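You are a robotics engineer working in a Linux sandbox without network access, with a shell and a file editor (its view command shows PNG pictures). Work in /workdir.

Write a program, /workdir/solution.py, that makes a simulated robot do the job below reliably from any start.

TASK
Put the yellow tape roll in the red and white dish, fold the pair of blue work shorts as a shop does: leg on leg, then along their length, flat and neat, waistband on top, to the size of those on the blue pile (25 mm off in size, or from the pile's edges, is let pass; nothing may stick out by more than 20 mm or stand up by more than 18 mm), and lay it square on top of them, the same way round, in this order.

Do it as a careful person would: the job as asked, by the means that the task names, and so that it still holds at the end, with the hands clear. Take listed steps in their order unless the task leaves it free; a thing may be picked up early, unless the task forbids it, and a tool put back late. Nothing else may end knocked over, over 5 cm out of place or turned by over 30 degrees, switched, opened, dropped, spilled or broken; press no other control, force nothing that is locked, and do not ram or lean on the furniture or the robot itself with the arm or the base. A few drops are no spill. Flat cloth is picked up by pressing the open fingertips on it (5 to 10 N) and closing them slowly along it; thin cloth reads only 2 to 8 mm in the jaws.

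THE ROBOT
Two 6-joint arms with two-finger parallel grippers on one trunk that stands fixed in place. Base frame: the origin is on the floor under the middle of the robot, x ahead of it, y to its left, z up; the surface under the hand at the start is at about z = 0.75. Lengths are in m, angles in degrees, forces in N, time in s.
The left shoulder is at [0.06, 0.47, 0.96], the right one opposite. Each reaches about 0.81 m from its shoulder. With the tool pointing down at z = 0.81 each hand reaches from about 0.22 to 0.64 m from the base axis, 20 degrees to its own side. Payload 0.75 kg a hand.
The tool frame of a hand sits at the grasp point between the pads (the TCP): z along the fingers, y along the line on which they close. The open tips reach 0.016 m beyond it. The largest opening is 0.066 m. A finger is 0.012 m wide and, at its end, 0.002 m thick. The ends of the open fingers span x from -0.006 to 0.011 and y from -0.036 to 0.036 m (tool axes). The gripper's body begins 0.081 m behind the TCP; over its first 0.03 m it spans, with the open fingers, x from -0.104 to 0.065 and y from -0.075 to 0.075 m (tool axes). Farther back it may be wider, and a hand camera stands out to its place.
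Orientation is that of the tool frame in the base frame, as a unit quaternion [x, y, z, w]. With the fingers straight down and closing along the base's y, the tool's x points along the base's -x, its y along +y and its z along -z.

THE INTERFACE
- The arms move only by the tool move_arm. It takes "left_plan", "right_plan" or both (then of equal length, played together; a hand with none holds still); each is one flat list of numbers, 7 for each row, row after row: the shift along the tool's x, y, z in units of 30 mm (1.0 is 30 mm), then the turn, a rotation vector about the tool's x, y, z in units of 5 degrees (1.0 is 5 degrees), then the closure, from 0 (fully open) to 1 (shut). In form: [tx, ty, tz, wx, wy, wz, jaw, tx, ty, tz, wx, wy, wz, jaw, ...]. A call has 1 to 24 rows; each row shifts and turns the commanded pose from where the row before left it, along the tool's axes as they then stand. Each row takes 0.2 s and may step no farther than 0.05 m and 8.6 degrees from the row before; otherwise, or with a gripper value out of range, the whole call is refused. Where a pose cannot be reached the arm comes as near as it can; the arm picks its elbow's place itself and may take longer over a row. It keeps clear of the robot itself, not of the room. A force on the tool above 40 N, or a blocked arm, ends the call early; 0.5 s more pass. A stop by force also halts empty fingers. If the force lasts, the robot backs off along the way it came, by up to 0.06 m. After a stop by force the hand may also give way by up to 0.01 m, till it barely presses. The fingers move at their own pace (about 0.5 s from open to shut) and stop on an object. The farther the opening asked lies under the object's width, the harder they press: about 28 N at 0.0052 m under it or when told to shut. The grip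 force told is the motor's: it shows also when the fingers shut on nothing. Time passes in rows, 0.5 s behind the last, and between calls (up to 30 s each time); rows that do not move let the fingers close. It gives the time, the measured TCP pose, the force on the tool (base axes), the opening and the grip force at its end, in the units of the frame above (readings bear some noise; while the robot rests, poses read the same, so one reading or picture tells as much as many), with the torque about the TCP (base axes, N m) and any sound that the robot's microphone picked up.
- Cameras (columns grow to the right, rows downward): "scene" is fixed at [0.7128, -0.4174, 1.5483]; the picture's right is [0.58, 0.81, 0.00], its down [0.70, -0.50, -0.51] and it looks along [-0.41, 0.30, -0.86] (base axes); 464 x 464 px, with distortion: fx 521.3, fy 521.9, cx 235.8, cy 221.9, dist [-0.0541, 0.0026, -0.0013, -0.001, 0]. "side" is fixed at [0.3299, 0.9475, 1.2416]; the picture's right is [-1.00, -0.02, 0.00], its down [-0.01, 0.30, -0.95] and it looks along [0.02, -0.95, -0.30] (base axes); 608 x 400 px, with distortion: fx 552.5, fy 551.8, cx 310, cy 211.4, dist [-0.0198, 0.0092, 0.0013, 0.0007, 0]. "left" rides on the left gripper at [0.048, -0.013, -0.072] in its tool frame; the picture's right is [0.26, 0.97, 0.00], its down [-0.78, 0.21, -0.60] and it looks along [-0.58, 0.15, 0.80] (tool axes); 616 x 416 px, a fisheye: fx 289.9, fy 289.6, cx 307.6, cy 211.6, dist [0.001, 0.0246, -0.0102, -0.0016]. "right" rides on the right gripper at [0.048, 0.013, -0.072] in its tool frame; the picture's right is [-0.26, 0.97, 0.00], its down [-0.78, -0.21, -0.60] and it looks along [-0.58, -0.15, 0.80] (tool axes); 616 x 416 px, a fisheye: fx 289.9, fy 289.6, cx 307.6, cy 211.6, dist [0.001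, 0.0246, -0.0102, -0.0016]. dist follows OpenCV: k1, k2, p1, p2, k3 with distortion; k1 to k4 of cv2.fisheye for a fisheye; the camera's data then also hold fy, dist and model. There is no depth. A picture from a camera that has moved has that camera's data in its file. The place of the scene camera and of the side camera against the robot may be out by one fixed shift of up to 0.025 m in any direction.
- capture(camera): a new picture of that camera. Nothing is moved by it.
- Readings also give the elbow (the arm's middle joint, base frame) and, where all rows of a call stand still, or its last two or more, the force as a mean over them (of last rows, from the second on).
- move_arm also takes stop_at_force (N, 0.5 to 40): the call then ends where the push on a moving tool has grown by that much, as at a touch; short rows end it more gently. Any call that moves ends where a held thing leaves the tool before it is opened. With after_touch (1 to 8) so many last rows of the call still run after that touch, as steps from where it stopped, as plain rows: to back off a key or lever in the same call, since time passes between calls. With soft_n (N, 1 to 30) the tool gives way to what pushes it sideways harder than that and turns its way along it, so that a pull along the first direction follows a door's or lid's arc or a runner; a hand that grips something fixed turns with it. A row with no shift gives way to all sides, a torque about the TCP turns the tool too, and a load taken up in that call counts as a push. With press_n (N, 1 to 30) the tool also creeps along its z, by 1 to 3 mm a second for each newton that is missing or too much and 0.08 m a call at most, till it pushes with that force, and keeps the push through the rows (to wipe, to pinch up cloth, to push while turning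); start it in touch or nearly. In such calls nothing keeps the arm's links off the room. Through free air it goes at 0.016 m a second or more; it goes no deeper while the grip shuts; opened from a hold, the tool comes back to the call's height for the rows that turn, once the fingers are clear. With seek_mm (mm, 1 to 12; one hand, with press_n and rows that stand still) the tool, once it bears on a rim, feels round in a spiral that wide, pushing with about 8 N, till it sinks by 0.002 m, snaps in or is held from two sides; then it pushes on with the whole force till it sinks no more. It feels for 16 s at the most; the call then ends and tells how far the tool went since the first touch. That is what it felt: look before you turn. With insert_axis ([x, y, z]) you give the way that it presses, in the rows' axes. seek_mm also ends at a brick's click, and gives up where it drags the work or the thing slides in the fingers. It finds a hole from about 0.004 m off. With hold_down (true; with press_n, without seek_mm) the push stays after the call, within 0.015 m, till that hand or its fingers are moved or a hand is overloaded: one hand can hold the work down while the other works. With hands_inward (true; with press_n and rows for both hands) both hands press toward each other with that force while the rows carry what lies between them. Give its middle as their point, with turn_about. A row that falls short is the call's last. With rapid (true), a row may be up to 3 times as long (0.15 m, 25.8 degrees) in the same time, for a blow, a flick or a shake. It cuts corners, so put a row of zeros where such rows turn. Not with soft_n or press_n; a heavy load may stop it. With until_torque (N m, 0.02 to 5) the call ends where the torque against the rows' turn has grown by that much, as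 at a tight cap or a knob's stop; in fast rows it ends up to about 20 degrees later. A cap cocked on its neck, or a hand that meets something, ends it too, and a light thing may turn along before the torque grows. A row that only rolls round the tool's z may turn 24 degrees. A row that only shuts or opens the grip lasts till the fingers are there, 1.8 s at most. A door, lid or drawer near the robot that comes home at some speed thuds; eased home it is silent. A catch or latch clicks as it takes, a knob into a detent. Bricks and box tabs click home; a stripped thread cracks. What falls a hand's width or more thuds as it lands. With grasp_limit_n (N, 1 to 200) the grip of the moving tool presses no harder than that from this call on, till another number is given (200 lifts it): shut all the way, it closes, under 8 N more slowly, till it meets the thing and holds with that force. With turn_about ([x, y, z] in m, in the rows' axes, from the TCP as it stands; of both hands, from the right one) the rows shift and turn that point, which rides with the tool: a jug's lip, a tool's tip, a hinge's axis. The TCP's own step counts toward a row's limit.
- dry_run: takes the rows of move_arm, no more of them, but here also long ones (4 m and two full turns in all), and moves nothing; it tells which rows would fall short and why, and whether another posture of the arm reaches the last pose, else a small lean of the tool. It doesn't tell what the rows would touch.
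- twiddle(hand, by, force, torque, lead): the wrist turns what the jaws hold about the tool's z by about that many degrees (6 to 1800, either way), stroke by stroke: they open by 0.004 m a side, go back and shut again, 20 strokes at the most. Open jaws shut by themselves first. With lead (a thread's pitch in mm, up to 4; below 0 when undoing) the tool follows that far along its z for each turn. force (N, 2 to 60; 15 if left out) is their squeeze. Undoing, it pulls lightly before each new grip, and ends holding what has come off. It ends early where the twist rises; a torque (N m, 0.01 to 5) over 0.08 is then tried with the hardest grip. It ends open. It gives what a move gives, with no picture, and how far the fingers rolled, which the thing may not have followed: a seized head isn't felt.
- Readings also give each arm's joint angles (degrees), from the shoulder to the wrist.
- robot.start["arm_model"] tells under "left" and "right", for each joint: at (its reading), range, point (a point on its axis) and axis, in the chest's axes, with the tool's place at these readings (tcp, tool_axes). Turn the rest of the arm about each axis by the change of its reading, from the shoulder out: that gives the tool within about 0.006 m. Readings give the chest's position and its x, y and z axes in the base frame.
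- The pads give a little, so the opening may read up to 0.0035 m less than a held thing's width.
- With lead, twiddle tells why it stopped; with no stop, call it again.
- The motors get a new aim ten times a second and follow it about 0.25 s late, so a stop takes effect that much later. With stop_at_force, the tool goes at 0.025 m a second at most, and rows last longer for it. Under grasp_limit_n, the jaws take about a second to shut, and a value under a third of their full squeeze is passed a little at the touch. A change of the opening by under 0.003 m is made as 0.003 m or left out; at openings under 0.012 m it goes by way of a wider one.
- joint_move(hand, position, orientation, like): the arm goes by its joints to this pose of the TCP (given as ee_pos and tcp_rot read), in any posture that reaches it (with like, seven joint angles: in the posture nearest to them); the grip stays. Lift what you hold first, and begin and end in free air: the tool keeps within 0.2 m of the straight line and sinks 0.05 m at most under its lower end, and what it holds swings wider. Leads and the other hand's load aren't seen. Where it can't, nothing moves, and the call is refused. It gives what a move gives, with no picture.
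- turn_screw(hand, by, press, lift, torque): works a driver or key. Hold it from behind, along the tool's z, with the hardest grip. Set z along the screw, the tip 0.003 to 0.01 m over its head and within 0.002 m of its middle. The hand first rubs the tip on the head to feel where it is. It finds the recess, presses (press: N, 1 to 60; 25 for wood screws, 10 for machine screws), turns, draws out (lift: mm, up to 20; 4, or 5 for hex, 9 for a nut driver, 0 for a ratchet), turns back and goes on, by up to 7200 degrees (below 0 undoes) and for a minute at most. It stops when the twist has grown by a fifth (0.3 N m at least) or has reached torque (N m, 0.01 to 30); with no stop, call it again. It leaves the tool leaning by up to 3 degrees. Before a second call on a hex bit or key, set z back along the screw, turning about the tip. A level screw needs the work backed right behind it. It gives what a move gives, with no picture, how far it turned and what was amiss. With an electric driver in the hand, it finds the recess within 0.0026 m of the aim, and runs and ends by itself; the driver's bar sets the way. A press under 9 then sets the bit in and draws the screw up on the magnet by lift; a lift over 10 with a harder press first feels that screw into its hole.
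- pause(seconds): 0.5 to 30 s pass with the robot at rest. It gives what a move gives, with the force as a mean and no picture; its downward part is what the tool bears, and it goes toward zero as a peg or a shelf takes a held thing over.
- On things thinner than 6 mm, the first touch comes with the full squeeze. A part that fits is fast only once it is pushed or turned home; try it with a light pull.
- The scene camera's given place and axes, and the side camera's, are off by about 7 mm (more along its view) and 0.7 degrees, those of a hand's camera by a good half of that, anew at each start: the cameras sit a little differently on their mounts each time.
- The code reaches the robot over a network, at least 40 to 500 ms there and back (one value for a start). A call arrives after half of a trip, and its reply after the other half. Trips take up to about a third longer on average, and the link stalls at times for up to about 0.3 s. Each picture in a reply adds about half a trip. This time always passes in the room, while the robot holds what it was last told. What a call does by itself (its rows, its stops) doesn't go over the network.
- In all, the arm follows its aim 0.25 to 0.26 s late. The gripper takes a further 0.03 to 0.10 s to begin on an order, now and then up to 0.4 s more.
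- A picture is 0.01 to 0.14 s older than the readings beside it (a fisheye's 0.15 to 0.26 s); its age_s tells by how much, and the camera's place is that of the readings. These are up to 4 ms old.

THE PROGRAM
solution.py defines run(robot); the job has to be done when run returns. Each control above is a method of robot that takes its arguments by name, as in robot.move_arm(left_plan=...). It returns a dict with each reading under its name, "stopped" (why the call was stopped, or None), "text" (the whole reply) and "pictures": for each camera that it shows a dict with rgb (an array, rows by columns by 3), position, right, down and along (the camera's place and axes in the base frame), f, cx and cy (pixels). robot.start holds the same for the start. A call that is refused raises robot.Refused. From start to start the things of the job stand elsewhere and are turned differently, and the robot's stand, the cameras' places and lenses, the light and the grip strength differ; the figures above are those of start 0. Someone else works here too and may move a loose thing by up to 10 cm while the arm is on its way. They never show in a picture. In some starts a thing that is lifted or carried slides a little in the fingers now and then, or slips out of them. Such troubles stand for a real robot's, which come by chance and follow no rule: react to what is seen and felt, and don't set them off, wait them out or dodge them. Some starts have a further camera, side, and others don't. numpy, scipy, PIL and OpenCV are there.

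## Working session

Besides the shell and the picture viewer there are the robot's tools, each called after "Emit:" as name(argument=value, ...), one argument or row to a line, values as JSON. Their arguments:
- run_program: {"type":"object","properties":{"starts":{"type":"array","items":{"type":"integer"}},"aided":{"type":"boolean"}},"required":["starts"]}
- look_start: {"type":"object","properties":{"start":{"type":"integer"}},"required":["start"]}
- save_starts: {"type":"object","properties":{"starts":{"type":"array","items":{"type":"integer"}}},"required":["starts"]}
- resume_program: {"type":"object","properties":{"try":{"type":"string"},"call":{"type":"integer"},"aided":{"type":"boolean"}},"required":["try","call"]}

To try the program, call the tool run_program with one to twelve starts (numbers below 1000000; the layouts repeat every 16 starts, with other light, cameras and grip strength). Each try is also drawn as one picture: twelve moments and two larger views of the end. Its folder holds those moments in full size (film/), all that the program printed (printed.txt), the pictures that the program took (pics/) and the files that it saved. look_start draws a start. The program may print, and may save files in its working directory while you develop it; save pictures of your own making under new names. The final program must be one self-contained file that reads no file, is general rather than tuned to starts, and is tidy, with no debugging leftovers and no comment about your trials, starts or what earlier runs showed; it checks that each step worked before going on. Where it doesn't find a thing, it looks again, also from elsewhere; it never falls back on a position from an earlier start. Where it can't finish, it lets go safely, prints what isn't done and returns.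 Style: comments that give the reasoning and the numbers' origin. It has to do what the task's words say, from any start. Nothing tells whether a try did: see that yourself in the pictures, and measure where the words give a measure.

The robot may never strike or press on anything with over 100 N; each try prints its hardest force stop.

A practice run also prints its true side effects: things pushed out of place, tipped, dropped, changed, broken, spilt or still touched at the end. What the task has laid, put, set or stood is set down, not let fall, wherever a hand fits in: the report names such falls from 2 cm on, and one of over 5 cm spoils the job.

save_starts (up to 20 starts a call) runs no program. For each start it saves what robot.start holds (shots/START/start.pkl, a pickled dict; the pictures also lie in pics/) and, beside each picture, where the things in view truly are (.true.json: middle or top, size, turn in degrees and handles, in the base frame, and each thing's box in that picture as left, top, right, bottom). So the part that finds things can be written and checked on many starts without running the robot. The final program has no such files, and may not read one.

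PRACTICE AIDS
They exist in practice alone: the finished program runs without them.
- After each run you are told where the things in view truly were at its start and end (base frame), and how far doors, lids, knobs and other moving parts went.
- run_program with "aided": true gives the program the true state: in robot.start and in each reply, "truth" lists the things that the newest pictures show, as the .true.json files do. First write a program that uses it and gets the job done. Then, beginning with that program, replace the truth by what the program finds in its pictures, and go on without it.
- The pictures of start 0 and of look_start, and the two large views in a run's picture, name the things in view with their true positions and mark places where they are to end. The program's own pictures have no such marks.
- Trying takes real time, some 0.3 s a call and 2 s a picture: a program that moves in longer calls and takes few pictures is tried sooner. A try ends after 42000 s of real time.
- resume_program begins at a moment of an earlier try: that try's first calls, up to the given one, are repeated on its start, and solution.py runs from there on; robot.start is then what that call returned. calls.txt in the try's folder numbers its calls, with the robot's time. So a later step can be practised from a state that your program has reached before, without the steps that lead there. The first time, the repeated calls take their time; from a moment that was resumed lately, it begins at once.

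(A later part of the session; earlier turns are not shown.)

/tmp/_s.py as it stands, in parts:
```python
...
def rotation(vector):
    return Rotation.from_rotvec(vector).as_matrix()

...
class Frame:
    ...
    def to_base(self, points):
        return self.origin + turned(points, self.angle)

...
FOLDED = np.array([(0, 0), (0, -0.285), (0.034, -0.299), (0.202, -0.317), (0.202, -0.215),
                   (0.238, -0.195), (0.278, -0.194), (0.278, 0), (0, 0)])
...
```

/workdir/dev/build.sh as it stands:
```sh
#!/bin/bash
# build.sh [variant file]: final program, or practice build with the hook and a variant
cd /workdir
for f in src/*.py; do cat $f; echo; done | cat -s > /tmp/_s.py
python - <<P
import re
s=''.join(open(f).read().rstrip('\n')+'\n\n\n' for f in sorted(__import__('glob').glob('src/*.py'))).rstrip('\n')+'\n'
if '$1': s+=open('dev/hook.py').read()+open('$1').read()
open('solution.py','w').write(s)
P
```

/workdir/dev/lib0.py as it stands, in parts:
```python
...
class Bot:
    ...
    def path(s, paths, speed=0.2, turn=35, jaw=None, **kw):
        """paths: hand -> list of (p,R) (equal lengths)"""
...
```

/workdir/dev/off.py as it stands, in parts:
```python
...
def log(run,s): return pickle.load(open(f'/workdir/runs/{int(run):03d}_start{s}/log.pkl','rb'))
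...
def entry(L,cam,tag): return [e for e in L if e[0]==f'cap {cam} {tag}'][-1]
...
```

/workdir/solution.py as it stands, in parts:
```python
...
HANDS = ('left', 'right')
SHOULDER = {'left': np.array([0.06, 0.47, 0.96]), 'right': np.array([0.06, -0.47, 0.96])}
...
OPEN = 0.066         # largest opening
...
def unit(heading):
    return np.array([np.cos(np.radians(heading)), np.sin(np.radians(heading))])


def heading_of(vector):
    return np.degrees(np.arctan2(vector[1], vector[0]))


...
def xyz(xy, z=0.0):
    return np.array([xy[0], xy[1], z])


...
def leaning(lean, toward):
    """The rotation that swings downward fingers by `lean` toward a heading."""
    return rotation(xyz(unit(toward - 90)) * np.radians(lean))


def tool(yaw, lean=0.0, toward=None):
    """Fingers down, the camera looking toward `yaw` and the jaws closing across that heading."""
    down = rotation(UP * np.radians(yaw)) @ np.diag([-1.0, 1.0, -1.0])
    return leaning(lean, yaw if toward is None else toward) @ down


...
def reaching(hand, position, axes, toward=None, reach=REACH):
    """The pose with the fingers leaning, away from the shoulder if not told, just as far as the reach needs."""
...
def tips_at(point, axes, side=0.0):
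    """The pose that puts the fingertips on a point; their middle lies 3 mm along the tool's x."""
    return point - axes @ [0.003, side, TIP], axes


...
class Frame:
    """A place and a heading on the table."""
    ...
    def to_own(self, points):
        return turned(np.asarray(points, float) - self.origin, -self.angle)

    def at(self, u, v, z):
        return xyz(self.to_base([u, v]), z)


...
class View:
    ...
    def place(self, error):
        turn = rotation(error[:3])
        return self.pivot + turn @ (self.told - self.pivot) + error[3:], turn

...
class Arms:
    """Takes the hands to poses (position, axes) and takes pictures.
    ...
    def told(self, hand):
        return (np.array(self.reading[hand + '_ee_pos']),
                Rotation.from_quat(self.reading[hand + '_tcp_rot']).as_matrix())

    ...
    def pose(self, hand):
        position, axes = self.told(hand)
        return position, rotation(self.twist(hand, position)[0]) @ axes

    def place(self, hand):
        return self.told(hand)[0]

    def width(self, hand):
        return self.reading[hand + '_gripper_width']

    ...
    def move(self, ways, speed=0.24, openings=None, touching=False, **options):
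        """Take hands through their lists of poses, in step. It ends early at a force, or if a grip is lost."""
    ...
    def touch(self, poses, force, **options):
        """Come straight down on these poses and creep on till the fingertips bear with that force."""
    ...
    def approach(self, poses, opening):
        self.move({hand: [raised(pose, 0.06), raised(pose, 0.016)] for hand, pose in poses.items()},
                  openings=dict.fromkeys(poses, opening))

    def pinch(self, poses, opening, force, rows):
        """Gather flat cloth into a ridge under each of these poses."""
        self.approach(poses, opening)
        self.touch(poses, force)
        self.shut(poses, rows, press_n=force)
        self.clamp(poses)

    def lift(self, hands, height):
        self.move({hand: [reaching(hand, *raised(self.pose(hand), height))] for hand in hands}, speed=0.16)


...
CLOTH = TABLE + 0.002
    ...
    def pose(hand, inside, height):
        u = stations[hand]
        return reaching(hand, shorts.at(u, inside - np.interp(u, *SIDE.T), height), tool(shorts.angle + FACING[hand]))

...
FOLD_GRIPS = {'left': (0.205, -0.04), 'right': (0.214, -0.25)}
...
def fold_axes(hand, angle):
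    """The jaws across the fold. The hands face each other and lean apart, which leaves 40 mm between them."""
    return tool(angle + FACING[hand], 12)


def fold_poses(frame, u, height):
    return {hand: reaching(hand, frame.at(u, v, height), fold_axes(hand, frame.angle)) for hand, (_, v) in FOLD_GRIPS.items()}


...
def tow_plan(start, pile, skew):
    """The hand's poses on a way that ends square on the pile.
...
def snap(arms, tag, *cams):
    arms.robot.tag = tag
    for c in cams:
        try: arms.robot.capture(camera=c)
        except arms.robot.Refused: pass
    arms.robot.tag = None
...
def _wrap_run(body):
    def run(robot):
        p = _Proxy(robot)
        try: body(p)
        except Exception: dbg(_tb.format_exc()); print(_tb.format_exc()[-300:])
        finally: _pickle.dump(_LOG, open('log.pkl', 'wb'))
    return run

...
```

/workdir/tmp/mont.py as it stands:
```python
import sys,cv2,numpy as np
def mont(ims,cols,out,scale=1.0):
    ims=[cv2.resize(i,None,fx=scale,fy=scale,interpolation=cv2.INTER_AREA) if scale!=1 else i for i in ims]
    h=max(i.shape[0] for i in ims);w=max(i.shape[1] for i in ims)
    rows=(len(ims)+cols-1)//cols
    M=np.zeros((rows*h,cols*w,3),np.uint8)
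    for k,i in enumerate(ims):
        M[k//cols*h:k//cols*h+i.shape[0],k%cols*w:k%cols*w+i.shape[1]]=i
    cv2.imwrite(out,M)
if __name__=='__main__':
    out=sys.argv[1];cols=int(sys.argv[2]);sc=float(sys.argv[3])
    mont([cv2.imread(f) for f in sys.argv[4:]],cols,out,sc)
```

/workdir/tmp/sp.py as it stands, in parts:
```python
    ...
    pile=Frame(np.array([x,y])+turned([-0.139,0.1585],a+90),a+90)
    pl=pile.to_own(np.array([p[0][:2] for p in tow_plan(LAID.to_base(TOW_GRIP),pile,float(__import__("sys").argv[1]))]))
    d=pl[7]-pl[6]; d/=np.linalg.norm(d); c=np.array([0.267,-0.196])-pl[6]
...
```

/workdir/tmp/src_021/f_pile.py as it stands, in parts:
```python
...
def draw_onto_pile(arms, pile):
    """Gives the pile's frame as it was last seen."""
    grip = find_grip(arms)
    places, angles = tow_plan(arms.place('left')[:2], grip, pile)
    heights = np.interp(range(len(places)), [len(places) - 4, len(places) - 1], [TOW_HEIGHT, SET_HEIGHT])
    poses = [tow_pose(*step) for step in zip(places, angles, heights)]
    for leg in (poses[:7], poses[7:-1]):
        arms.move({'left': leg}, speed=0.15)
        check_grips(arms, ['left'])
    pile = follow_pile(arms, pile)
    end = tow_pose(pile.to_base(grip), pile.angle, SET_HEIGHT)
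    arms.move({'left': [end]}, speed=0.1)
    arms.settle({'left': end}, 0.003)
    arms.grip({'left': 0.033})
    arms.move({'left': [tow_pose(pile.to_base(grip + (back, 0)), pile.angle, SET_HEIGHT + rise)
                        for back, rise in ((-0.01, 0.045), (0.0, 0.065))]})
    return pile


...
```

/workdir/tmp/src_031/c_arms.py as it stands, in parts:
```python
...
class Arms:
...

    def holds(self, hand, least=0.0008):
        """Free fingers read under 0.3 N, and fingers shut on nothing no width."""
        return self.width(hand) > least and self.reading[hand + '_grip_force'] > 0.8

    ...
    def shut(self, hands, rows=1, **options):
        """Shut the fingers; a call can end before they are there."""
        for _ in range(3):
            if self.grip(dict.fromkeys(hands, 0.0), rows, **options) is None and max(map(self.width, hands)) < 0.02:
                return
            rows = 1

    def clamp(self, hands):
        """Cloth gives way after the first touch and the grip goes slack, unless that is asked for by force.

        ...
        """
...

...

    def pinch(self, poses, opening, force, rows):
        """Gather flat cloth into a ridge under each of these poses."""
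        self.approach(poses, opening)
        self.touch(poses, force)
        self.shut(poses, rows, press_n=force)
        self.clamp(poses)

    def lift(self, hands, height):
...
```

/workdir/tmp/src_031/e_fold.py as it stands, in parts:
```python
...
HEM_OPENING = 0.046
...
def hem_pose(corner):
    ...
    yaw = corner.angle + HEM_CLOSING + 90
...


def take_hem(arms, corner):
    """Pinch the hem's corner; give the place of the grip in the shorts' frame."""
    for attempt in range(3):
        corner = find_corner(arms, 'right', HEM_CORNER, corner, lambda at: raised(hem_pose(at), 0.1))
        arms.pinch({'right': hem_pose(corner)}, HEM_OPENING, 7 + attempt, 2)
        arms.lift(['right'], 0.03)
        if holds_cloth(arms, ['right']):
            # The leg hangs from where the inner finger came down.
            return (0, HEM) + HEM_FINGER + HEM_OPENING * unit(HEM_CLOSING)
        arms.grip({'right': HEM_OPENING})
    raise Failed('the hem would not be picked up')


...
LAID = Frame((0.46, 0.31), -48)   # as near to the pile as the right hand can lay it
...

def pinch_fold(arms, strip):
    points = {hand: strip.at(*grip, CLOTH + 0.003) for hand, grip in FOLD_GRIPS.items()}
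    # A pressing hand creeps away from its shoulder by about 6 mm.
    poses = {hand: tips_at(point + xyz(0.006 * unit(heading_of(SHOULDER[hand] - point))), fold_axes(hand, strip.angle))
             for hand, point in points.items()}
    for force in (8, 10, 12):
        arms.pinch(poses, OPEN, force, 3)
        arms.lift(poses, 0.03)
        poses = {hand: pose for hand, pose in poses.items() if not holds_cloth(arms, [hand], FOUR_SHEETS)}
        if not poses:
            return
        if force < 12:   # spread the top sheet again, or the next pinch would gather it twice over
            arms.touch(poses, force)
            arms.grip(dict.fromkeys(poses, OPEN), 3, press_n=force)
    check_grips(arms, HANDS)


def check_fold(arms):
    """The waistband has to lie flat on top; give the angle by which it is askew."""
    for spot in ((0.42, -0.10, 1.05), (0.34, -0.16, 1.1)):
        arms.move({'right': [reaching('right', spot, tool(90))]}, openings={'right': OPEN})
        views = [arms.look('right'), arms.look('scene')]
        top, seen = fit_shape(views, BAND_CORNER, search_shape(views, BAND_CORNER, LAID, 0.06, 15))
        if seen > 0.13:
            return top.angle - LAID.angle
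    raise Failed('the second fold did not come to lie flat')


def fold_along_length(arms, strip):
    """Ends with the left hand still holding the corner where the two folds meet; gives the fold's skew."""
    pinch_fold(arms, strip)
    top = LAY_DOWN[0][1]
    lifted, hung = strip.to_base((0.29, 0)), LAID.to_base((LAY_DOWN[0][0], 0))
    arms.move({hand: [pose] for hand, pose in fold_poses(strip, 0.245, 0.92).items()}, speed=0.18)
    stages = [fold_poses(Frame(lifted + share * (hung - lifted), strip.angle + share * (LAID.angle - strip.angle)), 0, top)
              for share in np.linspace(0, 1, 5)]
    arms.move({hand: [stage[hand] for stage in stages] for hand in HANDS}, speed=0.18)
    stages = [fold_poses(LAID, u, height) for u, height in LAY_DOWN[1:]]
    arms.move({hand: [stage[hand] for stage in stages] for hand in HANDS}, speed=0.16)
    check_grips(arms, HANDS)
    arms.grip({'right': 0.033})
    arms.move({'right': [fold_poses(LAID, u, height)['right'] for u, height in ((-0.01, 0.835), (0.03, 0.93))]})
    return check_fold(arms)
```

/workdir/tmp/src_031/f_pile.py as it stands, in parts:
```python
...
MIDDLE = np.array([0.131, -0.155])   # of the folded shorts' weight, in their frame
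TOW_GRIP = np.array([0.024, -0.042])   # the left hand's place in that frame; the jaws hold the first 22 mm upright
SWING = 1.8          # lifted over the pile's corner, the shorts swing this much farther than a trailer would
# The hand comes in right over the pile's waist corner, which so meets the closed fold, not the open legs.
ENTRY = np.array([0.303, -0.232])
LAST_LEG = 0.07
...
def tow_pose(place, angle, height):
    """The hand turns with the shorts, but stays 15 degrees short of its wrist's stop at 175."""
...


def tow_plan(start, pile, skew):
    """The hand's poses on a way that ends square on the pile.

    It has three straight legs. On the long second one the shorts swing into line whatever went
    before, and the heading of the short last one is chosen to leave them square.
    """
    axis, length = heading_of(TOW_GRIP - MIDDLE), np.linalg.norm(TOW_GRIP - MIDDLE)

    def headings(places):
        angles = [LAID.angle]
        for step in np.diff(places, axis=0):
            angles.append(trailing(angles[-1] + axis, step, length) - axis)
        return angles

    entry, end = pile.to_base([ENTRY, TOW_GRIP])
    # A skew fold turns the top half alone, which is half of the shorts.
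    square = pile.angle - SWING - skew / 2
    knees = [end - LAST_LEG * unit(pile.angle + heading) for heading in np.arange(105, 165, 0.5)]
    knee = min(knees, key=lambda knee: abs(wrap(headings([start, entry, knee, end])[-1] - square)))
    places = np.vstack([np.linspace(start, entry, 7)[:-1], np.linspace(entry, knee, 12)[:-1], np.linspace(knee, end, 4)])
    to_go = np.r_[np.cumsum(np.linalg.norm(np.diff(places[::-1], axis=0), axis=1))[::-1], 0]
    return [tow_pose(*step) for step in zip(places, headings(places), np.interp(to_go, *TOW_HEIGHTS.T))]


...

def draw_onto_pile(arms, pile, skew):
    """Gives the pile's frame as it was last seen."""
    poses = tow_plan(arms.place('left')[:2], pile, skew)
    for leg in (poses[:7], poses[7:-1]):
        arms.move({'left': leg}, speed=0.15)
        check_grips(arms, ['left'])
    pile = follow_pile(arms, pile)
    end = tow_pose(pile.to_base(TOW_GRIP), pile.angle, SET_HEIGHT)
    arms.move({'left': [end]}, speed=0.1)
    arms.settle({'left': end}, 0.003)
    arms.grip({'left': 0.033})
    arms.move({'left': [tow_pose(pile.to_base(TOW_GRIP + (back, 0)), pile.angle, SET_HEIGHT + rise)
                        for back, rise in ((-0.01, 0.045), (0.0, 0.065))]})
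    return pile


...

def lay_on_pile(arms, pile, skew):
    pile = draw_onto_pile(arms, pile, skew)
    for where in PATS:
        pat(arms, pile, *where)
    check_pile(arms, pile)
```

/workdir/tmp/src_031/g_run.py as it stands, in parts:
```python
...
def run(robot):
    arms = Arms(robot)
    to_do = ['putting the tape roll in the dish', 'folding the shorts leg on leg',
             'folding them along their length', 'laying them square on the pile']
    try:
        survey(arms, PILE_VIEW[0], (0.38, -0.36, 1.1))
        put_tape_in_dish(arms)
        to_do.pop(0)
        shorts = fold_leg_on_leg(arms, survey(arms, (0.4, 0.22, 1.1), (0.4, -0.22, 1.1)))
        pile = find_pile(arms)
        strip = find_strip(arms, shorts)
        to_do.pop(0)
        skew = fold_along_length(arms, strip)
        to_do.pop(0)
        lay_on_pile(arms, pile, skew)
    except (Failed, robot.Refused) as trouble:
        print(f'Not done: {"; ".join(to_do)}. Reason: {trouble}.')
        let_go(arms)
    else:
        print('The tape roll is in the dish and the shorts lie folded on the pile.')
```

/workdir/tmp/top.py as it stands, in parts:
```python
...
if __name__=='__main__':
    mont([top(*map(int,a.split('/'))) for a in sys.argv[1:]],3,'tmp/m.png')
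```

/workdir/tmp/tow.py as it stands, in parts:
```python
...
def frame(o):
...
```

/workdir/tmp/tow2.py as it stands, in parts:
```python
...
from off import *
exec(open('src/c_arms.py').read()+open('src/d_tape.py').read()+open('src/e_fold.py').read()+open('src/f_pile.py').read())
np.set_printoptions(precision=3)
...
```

```bash
cd /workdir; sed -n '86,92p' runs/031_start126/calls.txt | cut -c1-120; grep -n "check_fold\|draw_onto\|follow\|cap left folded" runs/031_start101/dbg.txt | cut -c1-150; sed -n '103,110p' runs/031_start101/calls.txt | cut -c1-120; grep "fit PILE \|mounts" runs/031_start101/dbg.txt runs/031_start126/dbg.txt | cut -c1-260; python3 - <<'E'
import sys; sys.path.insert(0,'dev')
from off import *
np.set_printoptions(precision=4)
for s in (126,101):
    L=log(31,s)
    for e in L:
        if e[0].startswith('cap') and ('find_strip' in e[0] or 'folded' in e[0] or 'follow' in e[0] or 'check_fold' in e[0]) and 'scene' not in e[0]: print(s,e[0],e[1]['state'][e[0].split()[1]+'_ee_pos'],e[1]['twist'][0])
E
```

```text
86 114.6 s move_arm
87 114.8 s capture
88 115.1 s capture
89 115.4 s capture
90 118.1 s move_arm
91 119.0 s move_arm
92 120.1 s move_arm
146: 99 t=145.2(3661) check_fold:1054 move R n=7 p=[ 0.418 -0.102  1.052] d=[-2 -2  2] F=[ 0  0 -4] w=0.0660 g=0  
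147:100 cap right check_fold:1055 corners [[0.307, 0.049, 0.751], [0.357, -0.008, 0.752], [0.5, 0.002, 0.752], [0.487, -0.008, 0.767]] top 0.805 neck 
148:101 cap scene check_fold:1055 corners [[0.307, 0.049, 0.751], [0.357, -0.008, 0.752], [0.5, 0.002, 0.752], [0.487, -0.008, 0.768]] top 0.805 neck 
150:== check_fold
151:102 cap left folded corners [[0.307, 0.049, 0.751], [0.357, -0.008, 0.752], [0.5, 0.002, 0.752], [0.487, -0.008, 0.768]] top 0.805 neck [0.627, 0.
152:103 t=149.8(3851) draw_onto_pile:1147 move L n=14 p=[0.526 0.479 0.895] d=[-5  0 -5] F=[-13  -1  -3] w=0.0088 g=19  
153:104 t=154.1(4038) draw_onto_pile:1147 move L n=18 p=[0.257 0.621 0.834] d=[ 6 -3  1] F=[4 0 6] w=0.0092 g=21  
154:105 cap left follow_pile:1132 corners [[0.42, 0.33, 0.751], [0.45, 0.367, 0.753], [0.517, 0.485, 0.753], [0.519, 0.473, 0.776]] top 0.83 neck [0.5
156:== follow_pile [0.205 0.679] 5.958006966037047
157:106 t=155.6(4114) draw_onto_pile:1151 move L n=2 p=[0.237 0.637 0.821] d=[ 3 -2 -1] F=[4 1 5] w=0.0092 g=21  
158:107 t=156.5(4157) draw_onto_pile:1152 settle L n=1 p=[0.234 0.639 0.821] d=[ 0  0 -1] F=[ 4 -1 -2] w=0.0092 g=21  
159:108 t=157.7(4203) draw_onto_pile:1153 grip L n=1 p=[0.231 0.64  0.821] d=[-3  0 -1] F=[ 0 -2 -2] w=0.0332 g=0  
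160:109 t=159.0(4234) draw_onto_pile:1154 move L n=3 p=[0.23  0.642 0.887] d=[-4  2  0] F=[-1  0 -8] w=0.0332 g=0  
161:== draw_onto_pile [0.205 0.679] 5.958006966037047
103 149.8 s move_arm
104 154.1 s move_arm
105 154.3 s capture
106 155.6 s move_arm
107 156.5 s move_arm
108 157.7 s move_arm
109 159.0 s move_arm
110 159.2 s capture
runs/031_start101/dbg.txt:    fit PILE guess [0.201 0.676] 6.0 -> [0.205 0.679] 6.0 seen 0.70 left w=[-4.9  1.2  5. ] dp=[-0. -0.  0.]
runs/031_start101/dbg.txt:mounts {'left': [[6.6, 1.7, -4.2], [7.1, 1.3, -3.7], [8.5, 0.6, -4.5]], 'right': [[1.7, -1.8, 0.9], [1.6, -2.3, 2.0], [1.0, -1.7, -0.8]]}
runs/031_start126/dbg.txt:    fit PILE guess [0.334 0.66 ] 12.0 -> [0.336 0.684] 5.3 seen 0.90 left w=[-4.6  1.7  1.2] dp=[-0. -0.  0.]
runs/031_start126/dbg.txt:mounts {'left': [[2.3, -0.2, -2.7], [-0.3, 0.3, -1.8], [2.3, 0.2, -2.7]], 'right': [[3.1, 1.8, -3.5], [2.2, 2.1, -2.5], [2.4, 2.7, -4.2]]}
126 cap left find_strip:993 [0.3684, 0.1953, 1.0459] [-0.0248  0.054   0.0241]
126 cap right find_strip:993 [0.3514, -0.2032, 1.0557] [ 0.1203  0.0495 -0.0068]
126 cap right check_fold:1055 [0.4165, -0.0986, 1.0483] [ 0.1195  0.0498 -0.0065]
126 cap left folded [0.4338, 0.2796, 0.802] [-0.0392  0.0437  0.0222]
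126 cap left follow_pile:1132 [0.3886, 0.6291, 0.8259] [-0.0604  0.0308  0.0202]
101 cap left find_strip:993 [0.3658, 0.1884, 1.0404] [-0.0474  0.0588  0.0838]
101 cap right find_strip:993 [0.3386, -0.211, 1.0553] [-0.0521 -0.0321 -0.0349]
101 cap right check_fold:1055 [0.4176, -0.1016, 1.0516] [-0.0516 -0.0325 -0.0352]
101 cap left folded [0.4318, 0.2804, 0.8026] [-0.0555  0.0447  0.0815]
101 cap left follow_pile:1132 [0.2573, 0.621, 0.8343] [-0.0686  0.026   0.0814]
```

```bash
cd /workdir; cat > dev/g7.py <<'E'

def _arms(robot, tw, mounts, strength):
    robot.start = dict(robot.start, pictures={})
    arms = Arms(robot); arms.strength = strength
    arms.twists = {h: [(np.array(p), np.array(t), np.radians([0.7] * 3)) for p, t in v] for h, v in tw.items()}
    arms.mounts = {h: [np.array(m) / 1000] * 3 for h, m in mounts.items()}
    return arms
def _tq(arms, h): return round(float(np.array(arms.reading[h + '_torque']) @ arms.told(h)[1][:, 0]), 2)
def _pinch_test(robot):
    arms = _arms(robot, {'left': [((0.3684, 0.1953, 1.0459), (-0.0248, 0.054, 0.0241))], 'right': [((0.3514, -0.2032, 1.0557), (0.1203, 0.0495, -0.0068))]},
                 {'left': (2.3, 0.2, -2.7), 'right': (2.4, 2.1, -3.5)}, 20.7)
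    strip = Frame((0.135, -0.086), 52.7)
    def poses(tl, tr):
        points = {hand: strip.at(*grip, CLOTH + 0.003) for hand, grip in FOLD_GRIPS.items()}
        # a positive tilt lowers the waist-side finger
        return {hand: tips_at(point + xyz(0.006 * unit(heading_of(SHOULDER[hand] - point))), leaning({'left': tl, 'right': tr}[hand], strip.angle + 180) @ fold_axes(hand, strip.angle)) for hand, point in points.items()}
    if SCAN:
        for t in SCAN:
            P = poses(t, t); arms.approach(P, OPEN); hover = [_tq(arms, h) for h in HANDS]; arms.touch(P, 8)
            print('tilt', t, [(round(1000 * arms.place(h)[2], 1), a, _tq(arms, h), round(np.degrees(np.arcsin(arms.pose(h)[1][2, 1])), 1)) for h, a in zip(HANDS, hover)])
            arms.lift(HANDS, 0.02)
    P = poses(*TILTS); arms.pinch(P, OPEN, 8, 3); w = lambda: [round(1000 * arms.width(h), 1) for h in HANDS]
    print('pinch', TILTS, w()); arms.lift(P, 0.03); print('lift', w()); snap(arms, 'lifted', 'left', 'right', 'scene')
    arms.move({hand: [pose] for hand, pose in fold_poses(strip, 0.245, 0.92).items()}, speed=0.18)
    arms.move({hand: [pose] for hand, pose in fold_poses(strip, 0.29, 1.04).items()}, speed=0.18); print('up', w()); snap(arms, 'up', 'scene')
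def _tow_test(robot):
    arms = _arms(robot, {'left': [((0.4318, 0.2804, 0.8026), (-0.0555, 0.0447, 0.0815)), ((0.2573, 0.621, 0.8343), (-0.0686, 0.026, 0.0814))], 'right': [((0.4176, -0.1016, 1.0516), (-0.0516, -0.0325, -0.0352))]},
                 {'left': (7.1, 1.3, -4.2), 'right': (1.6, -1.8, 0.9)}, 24)
    arms.opening['left'] = 0.0; arms.lead['left'] = -1.0
    pile = Frame((0.205, 0.679), 6.0)
    arms.move({'right': [reaching('right', (0.62, -0.02, 0.9), tool(105, 25))]})
    poses = tow_plan(arms.place('left')[:2], pile, 0.8)
    def see(k):
        snap(arms, 'tow%d' % k, 'right', 'left'); o = _T.get('folded pair of blue work shorts')
        print(k, np.round(1000 * pile.to_own(arms.place('left')[:2])), o and (o['centre'][:2], o['yaw']))
    for a, b in STEPS:
        arms.move({'left': poses[a:b]}, speed=0.15); see(b - 1)
def _body(robot): (_pinch_test if robot.start['left_gripper_width'] > 0.06 else _tow_test)(robot)
run = _wrap_run(_body)
SCAN = (0, 1.5, 3, 4.5, 6); TILTS = (3, 0)
STEPS = ((0, 5), (5, 7), (7, 9), (9, 11), (11, 13), (13, 15), (15, 17), (17, 20))
E
dev/build.sh dev/g7.py; python3 - <<'E'
import numpy as np
exec(open('/workdir/solution.py').read().split('# ================================================================ practice only')[0])
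ax=leaning(3,52+180)@fold_axes('left',52); print('y axis',ax[:,1], 'u',unit(52))
ax=leaning(3,52+180)@fold_axes('right',52); print('y axis',ax[:,1])
E
python3 -c "import ast;ast.parse(open('/workdir/solution.py').read())"
```

```text
y axis [ 0.61481773  0.78693081 -0.05233596] u [0.61566148 0.78801075]
y axis [-0.61481773 -0.78693081  0.05233596]
```

Emit:
resume_program(
  try="031_start126",
  call=86,
  aided=true,
)

```text
start 126: the program ran to its end; ended at 168 s after 43 calls; force stops 0; side effects: work shorts is still touched; picture: runs/032_start126/film.png
truly, at the start (base frame, m): yellow tape roll middle [0.553, -0.302, 0.759], turned -74.0 degrees; pocket dish top [0.286, -0.391, 0.758], turned -97.0 degrees; pair of blue work shorts middle [0.461, 0.02, 0.753], its own corners (two of the hem, then the upper outer ends) [[0.223, 0.337, 0.756], [0.223, -0.297, 0.756], [0.703, -0.178, 0.757], [0.702, 0.214, 0.761]], the middle of its top edge [0.703, 0.02, 0.752], 100% lying open; red and white dish middle [0.286, -0.391, 0.767], turned -97.0 degrees
truly, at the end (base frame, m): yellow tape roll middle [0.282, -0.393, 0.767], turned -74.0 degrees; pocket dish top [0.286, -0.391, 0.758], turned -97.0 degrees; pair of blue work shorts middle [0.418, 0.079, 0.927], its own corners (two of the hem, then the upper outer ends) [[0.517, -0.047, 0.845], [0.549, -0.021, 0.825], [0.464, 0.079, 0.786], [0.499, 0.085, 0.806]], the middle of its top edge [0.343, 0.193, 0.803], 10% lying open
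tilt 0 [(np.float64(775.1), -0.13, 0.26, np.float64(-0.2)), (np.float64(765.6), -0.22, -0.69, np.float64(-1.4))]
tilt 1.5 [(np.float64(774.2), -0.08, 0.09, np.float64(-1.5)), (np.float64(764.9), -0.23, -0.61, np.float64(0.1))]
tilt 3 [(np.float64(774.1), -0.07, -0.46, np.float64(-3.6)), (np.float64(765.7), -0.22, 0.06, np.float64(1.4))]
tilt 4.5 [(np.float64(774.9), -0.19, -0.35, np.float64(-4.9)), (np.float64(766.6), -0.03, 0.08, np.float64(3.0))]
tilt 6 [(np.float64(775.8), -0.11, -0.55, np.float64(-6.2)), (np.float64(767.8), 0.19, 0.17, np.float64(4.4))]
pinch (3, 0) [8.4, 6.5]
lift [8.0, 6.5]
up [8.0, 6.1]
```

Emit:
resume_program(
  try="031_start101",
  call=99,
  aided=true,
)

```text
start 101: the program ran to its end; ended at 166 s after 25 calls; force stops 0; side effects: work shorts is still touched; picture: runs/033_start101/film.png
truly, at the start (base frame, m): yellow tape roll middle [0.545, -0.309, 0.759], turned -59.0 degrees; pocket dish top [0.271, -0.401, 0.758], turned -105.0 degrees; pair of blue work shorts middle [0.461, 0.02, 0.753], its own corners (two of the hem, then the upper outer ends) [[0.223, 0.337, 0.756], [0.223, -0.297, 0.756], [0.703, -0.178, 0.757], [0.702, 0.215, 0.761]], the middle of its top edge [0.703, 0.02, 0.752], 100% lying open; red and white dish middle [0.271, -0.401, 0.767], turned -105.0 degrees
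truly, at the end (base frame, m): yellow tape roll middle [0.263, -0.402, 0.767], turned -48.0 degrees; pocket dish top [0.271, -0.401, 0.758], turned -105.0 degrees; pair of blue work shorts middle [0.367, 0.522, 0.791], its own corners (two of the hem, then the upper outer ends) [[0.426, 0.34, 0.751], [0.452, 0.367, 0.77], [0.524, 0.488, 0.775], [0.52, 0.475, 0.799]], the middle of its top edge [0.505, 0.664, 0.806], 31% lying open; folded pair of blue work shorts middle [0.364, 0.53, 0.774], turned -84.0 degrees; folded pair of blue work shorts middle [0.359, 0.523, 0.758], turned -86.0 degrees
4 [ 264. -300.] ([0.364, 0.53], -84.0)
6 [ 302. -233.] ([0.364, 0.53], -84.0)
8 [ 264. -206.] ([0.364, 0.53], -84.0)
10 [ 222. -183.] ([0.364, 0.53], -84.0)
12 [ 180. -158.] ([0.364, 0.53], -84.0)
14 [ 135. -130.] ([0.364, 0.53], -84.0)
16 [  93. -108.] ([0.364, 0.53], -84.0)
19 [ 42. -63.] ([0.364, 0.53], -84.0)
```

```bash
ls /workdir/runs | tail -3
```

```text
031_start98
032_start126
033_start101
```

```bash
cd /workdir; python3 - <<'E'
import sys; sys.path.insert(0,'dev'); sys.path.insert(0,'tmp')
from off import *
from mont import mont
L=log(33,101); ims=[]
for cam in ('right','left'):
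  for k in (4,6,8,10,12,14):
    im=np.asarray(entry(L,cam,'tow%d'%k)[1]['pictures'][cam]['rgb'])[::-1,::-1,::-1].copy()
    if cam=='right': im=cv2.resize(im[30:238,100:408],None,fx=2,fy=2,interpolation=cv2.INTER_CUBIC)
    cv2.putText(im,'%s %d'%(cam,k),(3,20),0,0.7,(255,255,255),2); ims.append(im)
mont(ims,3,'tmp/m.png',0.8)
E
```

```text
(no output)
```

View /workdir/tmp/m.png

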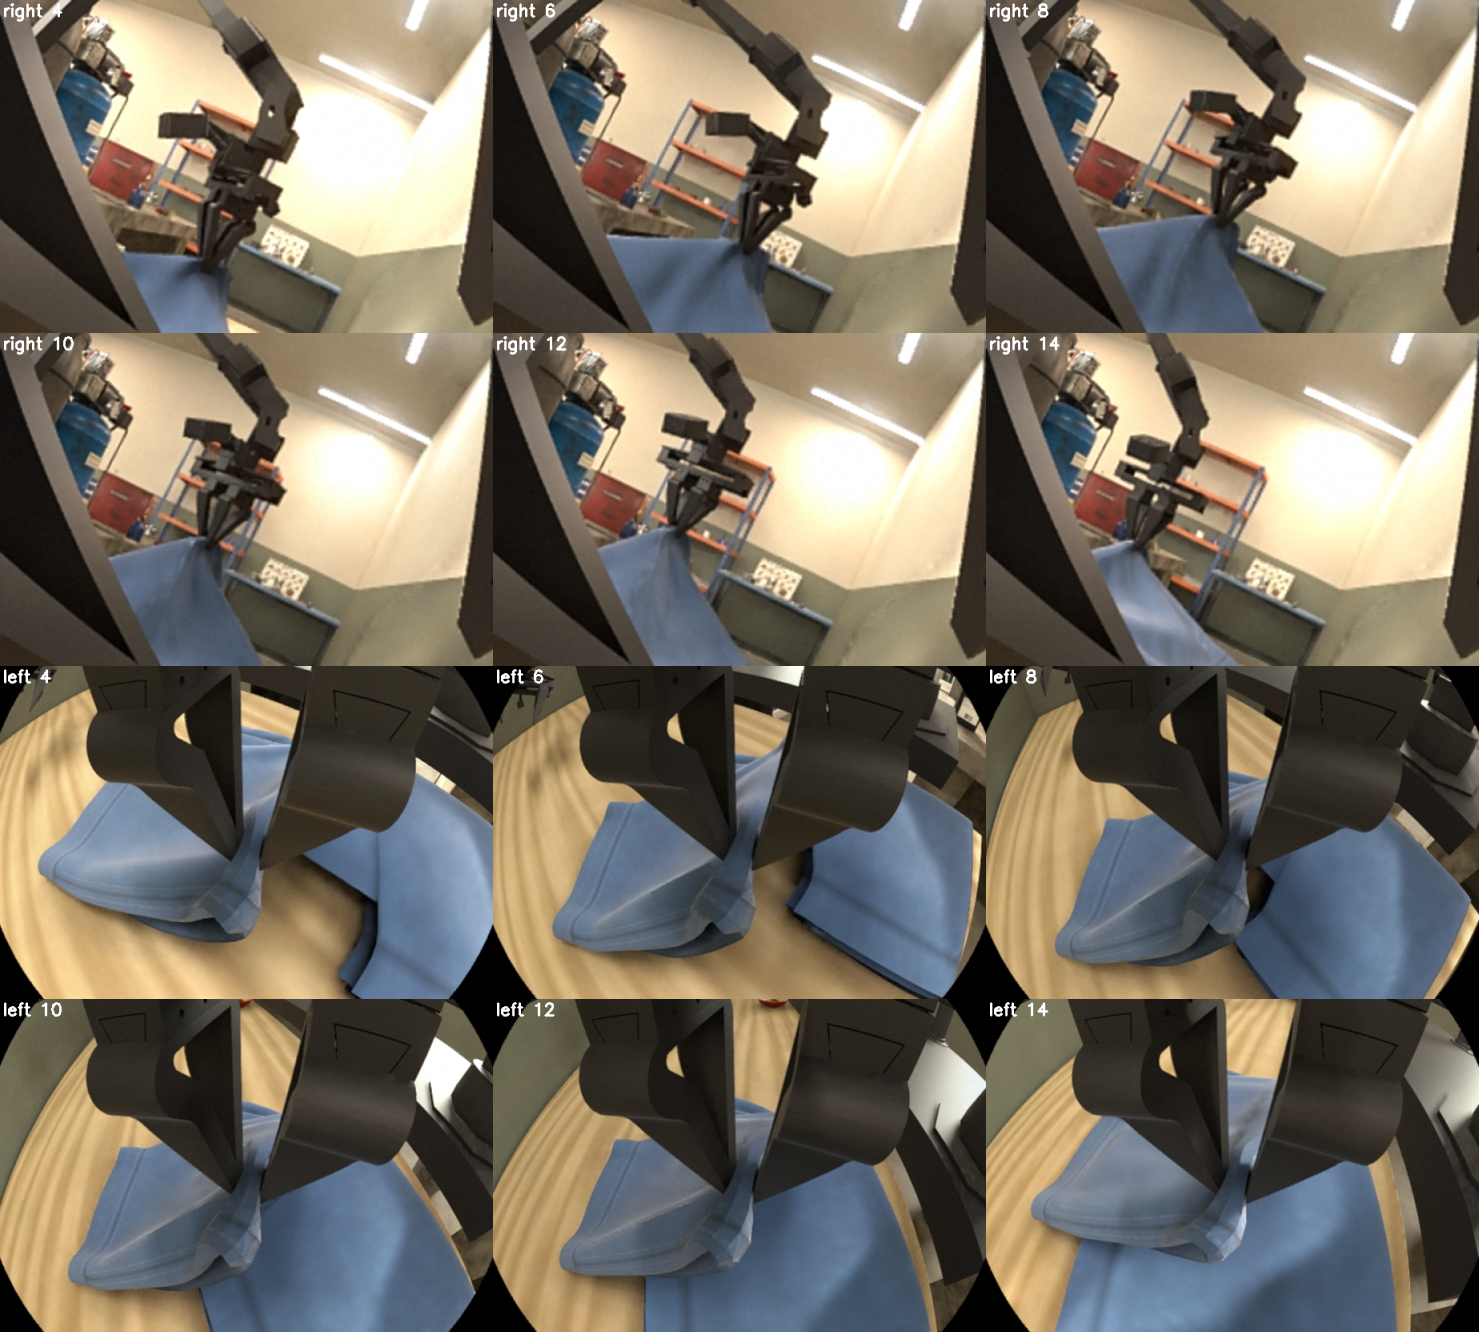

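```bash
cd /workdir; python3 - <<'E'
import re
def sub(f,a,b):
    s=open(f).read(); assert s.count(a)==1,(f,a,s.count(a)); open(f,'w').write(s.replace(a,b))
c,e,p,g='src/c_arms.py','src/e_fold.py','src/f_pile.py','src/g_run.py'
sub(c,'''    def holds(self, hand, least=0.0008):''','''    def torque(self, hand):
        """In the tool's axes."""
        return self.reading[hand + '_torque'] @ self.told(hand)[1]

    def holds(self, hand, least=0.0008):''')
sub(c,'''    def pinch(self, poses, opening, force, rows):
        """Gather flat cloth into a ridge under each of these poses."""
        self.approach(poses, opening)
        self.touch(poses, force)
        self.shut(poses, rows, press_n=force)
        self.clamp(poses)
''','''    def pinch(self, hands, force, rows):
        """Gather the cloth that the open fingertips bear on into a ridge."""
        self.shut(hands, rows, press_n=force)
        self.clamp(hands)
''')
sub(e,'''        arms.pinch({'right': hem_pose(corner)}, HEM_OPENING, 7 + attempt, 2)
''','''        poses = {'right': hem_pose(corner)}
        arms.approach(poses, HEM_OPENING)
        arms.touch(poses, 7 + attempt)
        arms.pinch(poses, 7 + attempt, 2)
''')
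sub(e,'''def pinch_fold(arms, strip):''','''def press_on_fold(arms, poses, force):
    """Bear on the strip with open fingers, and level the left hand if it needs that.

    By the crotch the legs' edges lie loose, and a finger that bears there alone gathers them badly.
    It shows as some 0.3 N m about the tool's x; each turn of 2 degrees lowers the other one by 2 mm.
    """
    arms.approach(poses, OPEN)
    free = arms.torque('left')[0]
    arms.touch(poses, force)
    for turn in (2, 4):
        if 'left' not in poses or arms.torque('left')[0] < free + 0.15:
            return
        position, axes = poses['left']
        arms.touch({'left': (position, axes @ rotation(np.radians([turn, 0, 0])))}, force)


def pinch_fold(arms, strip):''')
sub(e,'''        arms.pinch(poses, OPEN, force, 3)
''','''        press_on_fold(arms, poses, force)
        arms.pinch(poses, force, 3)
''')
sub(e,'''    """The waistband has to lie flat on top; give the angle by which it is askew."""''','''    """The waistband has to lie flat on top; give the frame of that top half."""''')
sub(e,"            return top.angle - LAID.angle\n","            return top\n")
sub(e,"where the two folds meet; gives the fold's skew.","where the two folds meet; gives the top half's frame.")
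sub(p,'''TOW_GRIP = np.array([0.024, -0.042])   # the left hand's place in that frame; the jaws hold the first 22 mm upright
SWING = 1.8          # lifted over the pile's corner, the shorts swing this much farther than a trailer would
''','''TOW_GRIP = np.array([0.027, -0.039])   # the left hand's place in that frame; the jaws hold the first 22 mm upright
''')
sub(p,"ENTRY = np.array([0.303, -0.232])","ENTRY = np.array([0.31, -0.219])")
sub(p,"def tow_plan(start, pile, skew):","def tow_plan(start, pile, grip, skew):")
sub(p,"pile.to_base([ENTRY, TOW_GRIP])","pile.to_base([ENTRY, grip])")
sub(p,"pile.angle - SWING - skew / 2","pile.angle - skew / 2")
sub(p,'''def draw_onto_pile(arms, pile, skew):
    """Gives the pile's frame as it was last seen."""
    poses = tow_plan(arms.place('left')[:2], pile, skew)
''','''def draw_onto_pile(arms, pile, top):
    """Gives the pile's frame as it was last seen."""
    start = arms.place('left')[:2]
    # From the grip to the waistband it is 244 mm, give or take 20; both ends share that difference.
    longer = np.clip(FOLDED[:, 0].max() - top.to_own(start)[0] - 0.244, -0.02, 0.02)
    grip = TOW_GRIP - (0.6 * longer, 0)
    poses = tow_plan(start, pile, grip, top.angle - LAID.angle)
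''')
sub(p,"end = tow_pose(pile.to_base(TOW_GRIP),","end = tow_pose(pile.to_base(grip),")
sub(p,"pile.to_base(TOW_GRIP + (back, 0))","pile.to_base(grip + (back, 0))")
sub(p,'''def lay_on_pile(arms, pile, skew):
    pile = draw_onto_pile(arms, pile, skew)''','''def lay_on_pile(arms, pile, top):
    pile = draw_onto_pile(arms, pile, top)''')
sub(g,"skew = fold_along_length","top = fold_along_length")
sub(g,"lay_on_pile(arms, pile, skew)","lay_on_pile(arms, pile, top)")
E
sed -i 's/pile,float(__import__/pile,TOW_GRIP,float(__import__/' tmp/sp.py; python3 tmp/sp.py 3; python3 tmp/sp.py 9 | sed -n '1p;8p;15p'; python3 tmp/sp.py -5 | sed -n '1p;8p;15p'; grep -n "pinch\|torque" src/d_tape.py dev/mock.py; sed -n 1,60p dev/mock.py | cut -c1-200
```

```text
0 21 legs 67 155 118 lat 2 knee 35
1 21 legs 60 154 123 lat 2 knee 30
2 21 legs 60 154 124 lat 1 knee 29
3 21 legs 56 153 126 lat 1 knee 25
4 21 legs 60 154 123 lat 2 knee 30
5 21 legs 62 154 123 lat 2 knee 29
6 21 legs 65 155 119 lat 2 knee 33
7 21 legs 70 155 115 lat 3 knee 37
8 21 legs 55 153 127 lat 1 knee 25
9 21 legs 45 150 139 lat -2 knee 11
10 21 legs 47 151 135 lat -1 knee 15
11 21 legs 53 152 128 lat 0 knee 23
12 21 legs 63 154 120 lat 2 knee 32
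13 21 legs 60 154 123 lat 2 knee 29
14 21 legs 40 148 144 lat -3 knee 4
15 21 legs 46 150 136 lat -1 knee 13
0 21 legs 67 157 105 lat 4 knee 47
7 21 legs 70 157 105 lat 4 knee 47
14 21 legs 40 152 132 lat -0 knee 19
0 21 legs 67 150 137 lat -1 knee 13
7 21 legs 70 151 134 lat -1 knee 16
14 21 legs 40 144 161 lat -7 knee -16
dev/mock.py:16:W = {}; SKIP = ('send', 'path', 'go', 'go2', 'fix', 'still', 'press', 'pinch', 'move', 'settle', 'grip', 'shut', 'move_arm')
"""kinematic stand-in: catches exceptions, refused rows, unreachable poses and body clashes before a slow try"""
import sys, pickle, json, os, importlib.util, numpy as np
from scipy.spatial.transform import Rotation as Rot
SH = {'left': np.array([0.06, 0.47, 0.96]), 'right': np.array([0.06, -0.47, 0.96])}
def joints(h, p, R):
    w = p - 0.2 * R[:, 2] - SH[h]; d = np.linalg.norm(w); az = np.arctan2(w[1], w[0]); r = np.hypot(w[0], w[1])
    if d > 0.605: return d, None
    a = np.arccos(np.clip((0.306**2 + d * d - 0.09) / (2 * 0.306 * d), -1, 1)); el = np.arctan2(w[2], r) + a
    e = 0.306 * np.array([np.cos(el) * np.cos(az), np.cos(el) * np.sin(az), np.sin(el)])
    f = (w - e) / 0.3; side = np.array([-np.sin(az), np.cos(az), 0]); z = R[:, 2]
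    pitch = np.degrees(np.arccos(np.clip(f @ z, -1, 1))); ax = np.cross(f, z); ax /= np.linalg.norm(ax) + 1e-9
    r4 = np.degrees(np.arctan2(np.cross(side, ax) @ f, side @ ax)); r6 = np.degrees(np.arctan2(np.cross(ax, R[:, 1]) @ z, ax @ R[:, 1]))
    return d, (np.degrees(az), 90 - np.degrees(el), r4, pitch, r6)
BODY = np.array([[x, y, z] for x, ys, z in ((-0.104, 0.02, -0.081), (-0.02, 0.075, -0.081), (0.03, 0.075, -0.081), (0.065, 0.04, -0.081), (0.065, 0.04, -0.11), (0.03, 0.075, -0.11), (-0.03, 0.075, -0.
PILES = [(0.358,0.531,-88),(0.389,0.516,-90),(0.372,0.513,-86),(0.395,0.512,-87),(0.386,0.521,-89),(0.364,0.53,-84),(0.373,0.54,-89),(0.353,0.547,-89),(0.421,0.521,-91),(0.49,0.539,-89),(0.463,0.52,-9
W = {}; SKIP = ('send', 'path', 'go', 'go2', 'fix', 'still', 'press', 'pinch', 'move', 'settle', 'grip', 'shut', 'move_arm')
class Refused(Exception): pass
class Mock:
    Refused = Refused
    def __init__(s, k):
        s.start = pickle.load(open(f'/workdir/shots/{k}/start.pkl', 'rb')); s.r = {a: b for a, b in s.start.items() if a not in ('pictures', 'arm_model')}
        T = {}
        for f in sorted(os.listdir(f'/workdir/shots/{k}/pics')):
            if f.endswith('true.json'):
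                for o in json.load(open(f'/workdir/shots/{k}/pics/' + f))['things']: T[o['name']] = o
        s.T = list(T.values()); s.start['truth'] = s.T; s.n = 0; s.k = k; s.tape = np.array(T['yellow tape roll']['centre'][:2]); s.dish = np.array(T['red and white dish']['centre'][:2])
        s.P = {h: (np.array(s.r[h + '_ee_pos']), Rot.from_quat(s.r[h + '_tcp_rot']).as_matrix()) for h in SH}
    def move_arm(s, left_plan=None, right_plan=None, **kw):
        s.n += 1; plans = {h: np.array(p).reshape(-1, 7) for h, p in (('left', left_plan), ('right', right_plan)) if p is not None}
        ns = {len(p) for p in plans.values()}; assert len(ns) == 1 and 1 <= max(ns) <= 24, ns
        warn = {}
        for i in range(max(ns)):
            for h, rows in plans.items():
                row = rows[i]; p, R = s.P[h]; k = 3 if kw.get('rapid') else 1
                assert np.linalg.norm(row[:3]) * 0.03 <= 0.05 * k and 0 <= row[6] <= 1, row
                assert np.linalg.norm(row[3:6]) * 5 <= (24 if np.abs(row[:5]).max() < 1e-9 else 8.6 * k), row
                p = p + R @ row[:3] * 0.03; R = R @ Rot.from_rotvec(np.radians(row[3:6] * 5)).as_matrix(); s.P[h] = (p, R)
                d, q = joints(h, p, R)
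                if d > 0.597: warn[h + ' reach'] = max(warn.get(h + ' reach', 0), round(d, 3))
                if q and q[3] > 124: warn[h + ' pitch'] = round(q[3])
                if q and q[3] < 8: warn[h + ' singular'] = round(q[3])
                if q and abs(q[4]) > 168: warn[h + ' roll'] = round(q[4])
                B = p + BODY @ R.T
                if ((B[:, 0] < 0.185) & (B[:, 2] < 0.838)).any() or (p[0] < 0.19 and p[2] < 0.85): warn[h + ' platform'] = np.round(p, 3)
                if (B[:, 2] < 0.765).any(): warn[h + ' table'] = np.round(p, 3)
                st_ = [f.name for f in __import__('traceback').extract_stack()]
                s.r[h + '_gripper_width'] = max(0.066 * (1 - row[6]), 0.013 if 'put_tape_in_dish' in st_ else 0.006); s.r[h + '_grip_force'] = 28 if row[6] > 0.95 else 0; s.r['stopped'] = None
                if 'set_tape_down' in st_ and row[6] < 0.9: s.tape = s.dish
            Bs = [s.P[h][0] + BODY @ s.P[h][1].T for h in SH]
            dd = np.linalg.norm(Bs[0][:, None] - Bs[1][None], axis=2).min()
            if dd < 0.05: warn['hands'] = round(dd, 3)
            s.r['t'] += 0.2
        s.r['t'] += 0.7
        st = [f for f in __import__('traceback').extract_stack() if 'solution' in f.filename and f.name not in SKIP]
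        for k, v in warn.items(): W.setdefault(('%s:%d' % (st[-1].name, st[-1].lineno), k), {})[s.k] = v
        for h in SH: s.r[h + '_ee_pos'] = np.round(s.P[h][0], 4).tolist(); s.r[h + '_tcp_rot'] = Rot.from_matrix(s.P[h][1]).as_quat().tolist()
        return dict(s.r, pictures={})
    def pause(s, seconds): s.r['t'] += seconds; return dict(s.r)
    def capture(s, camera):
        s.n += 1
```

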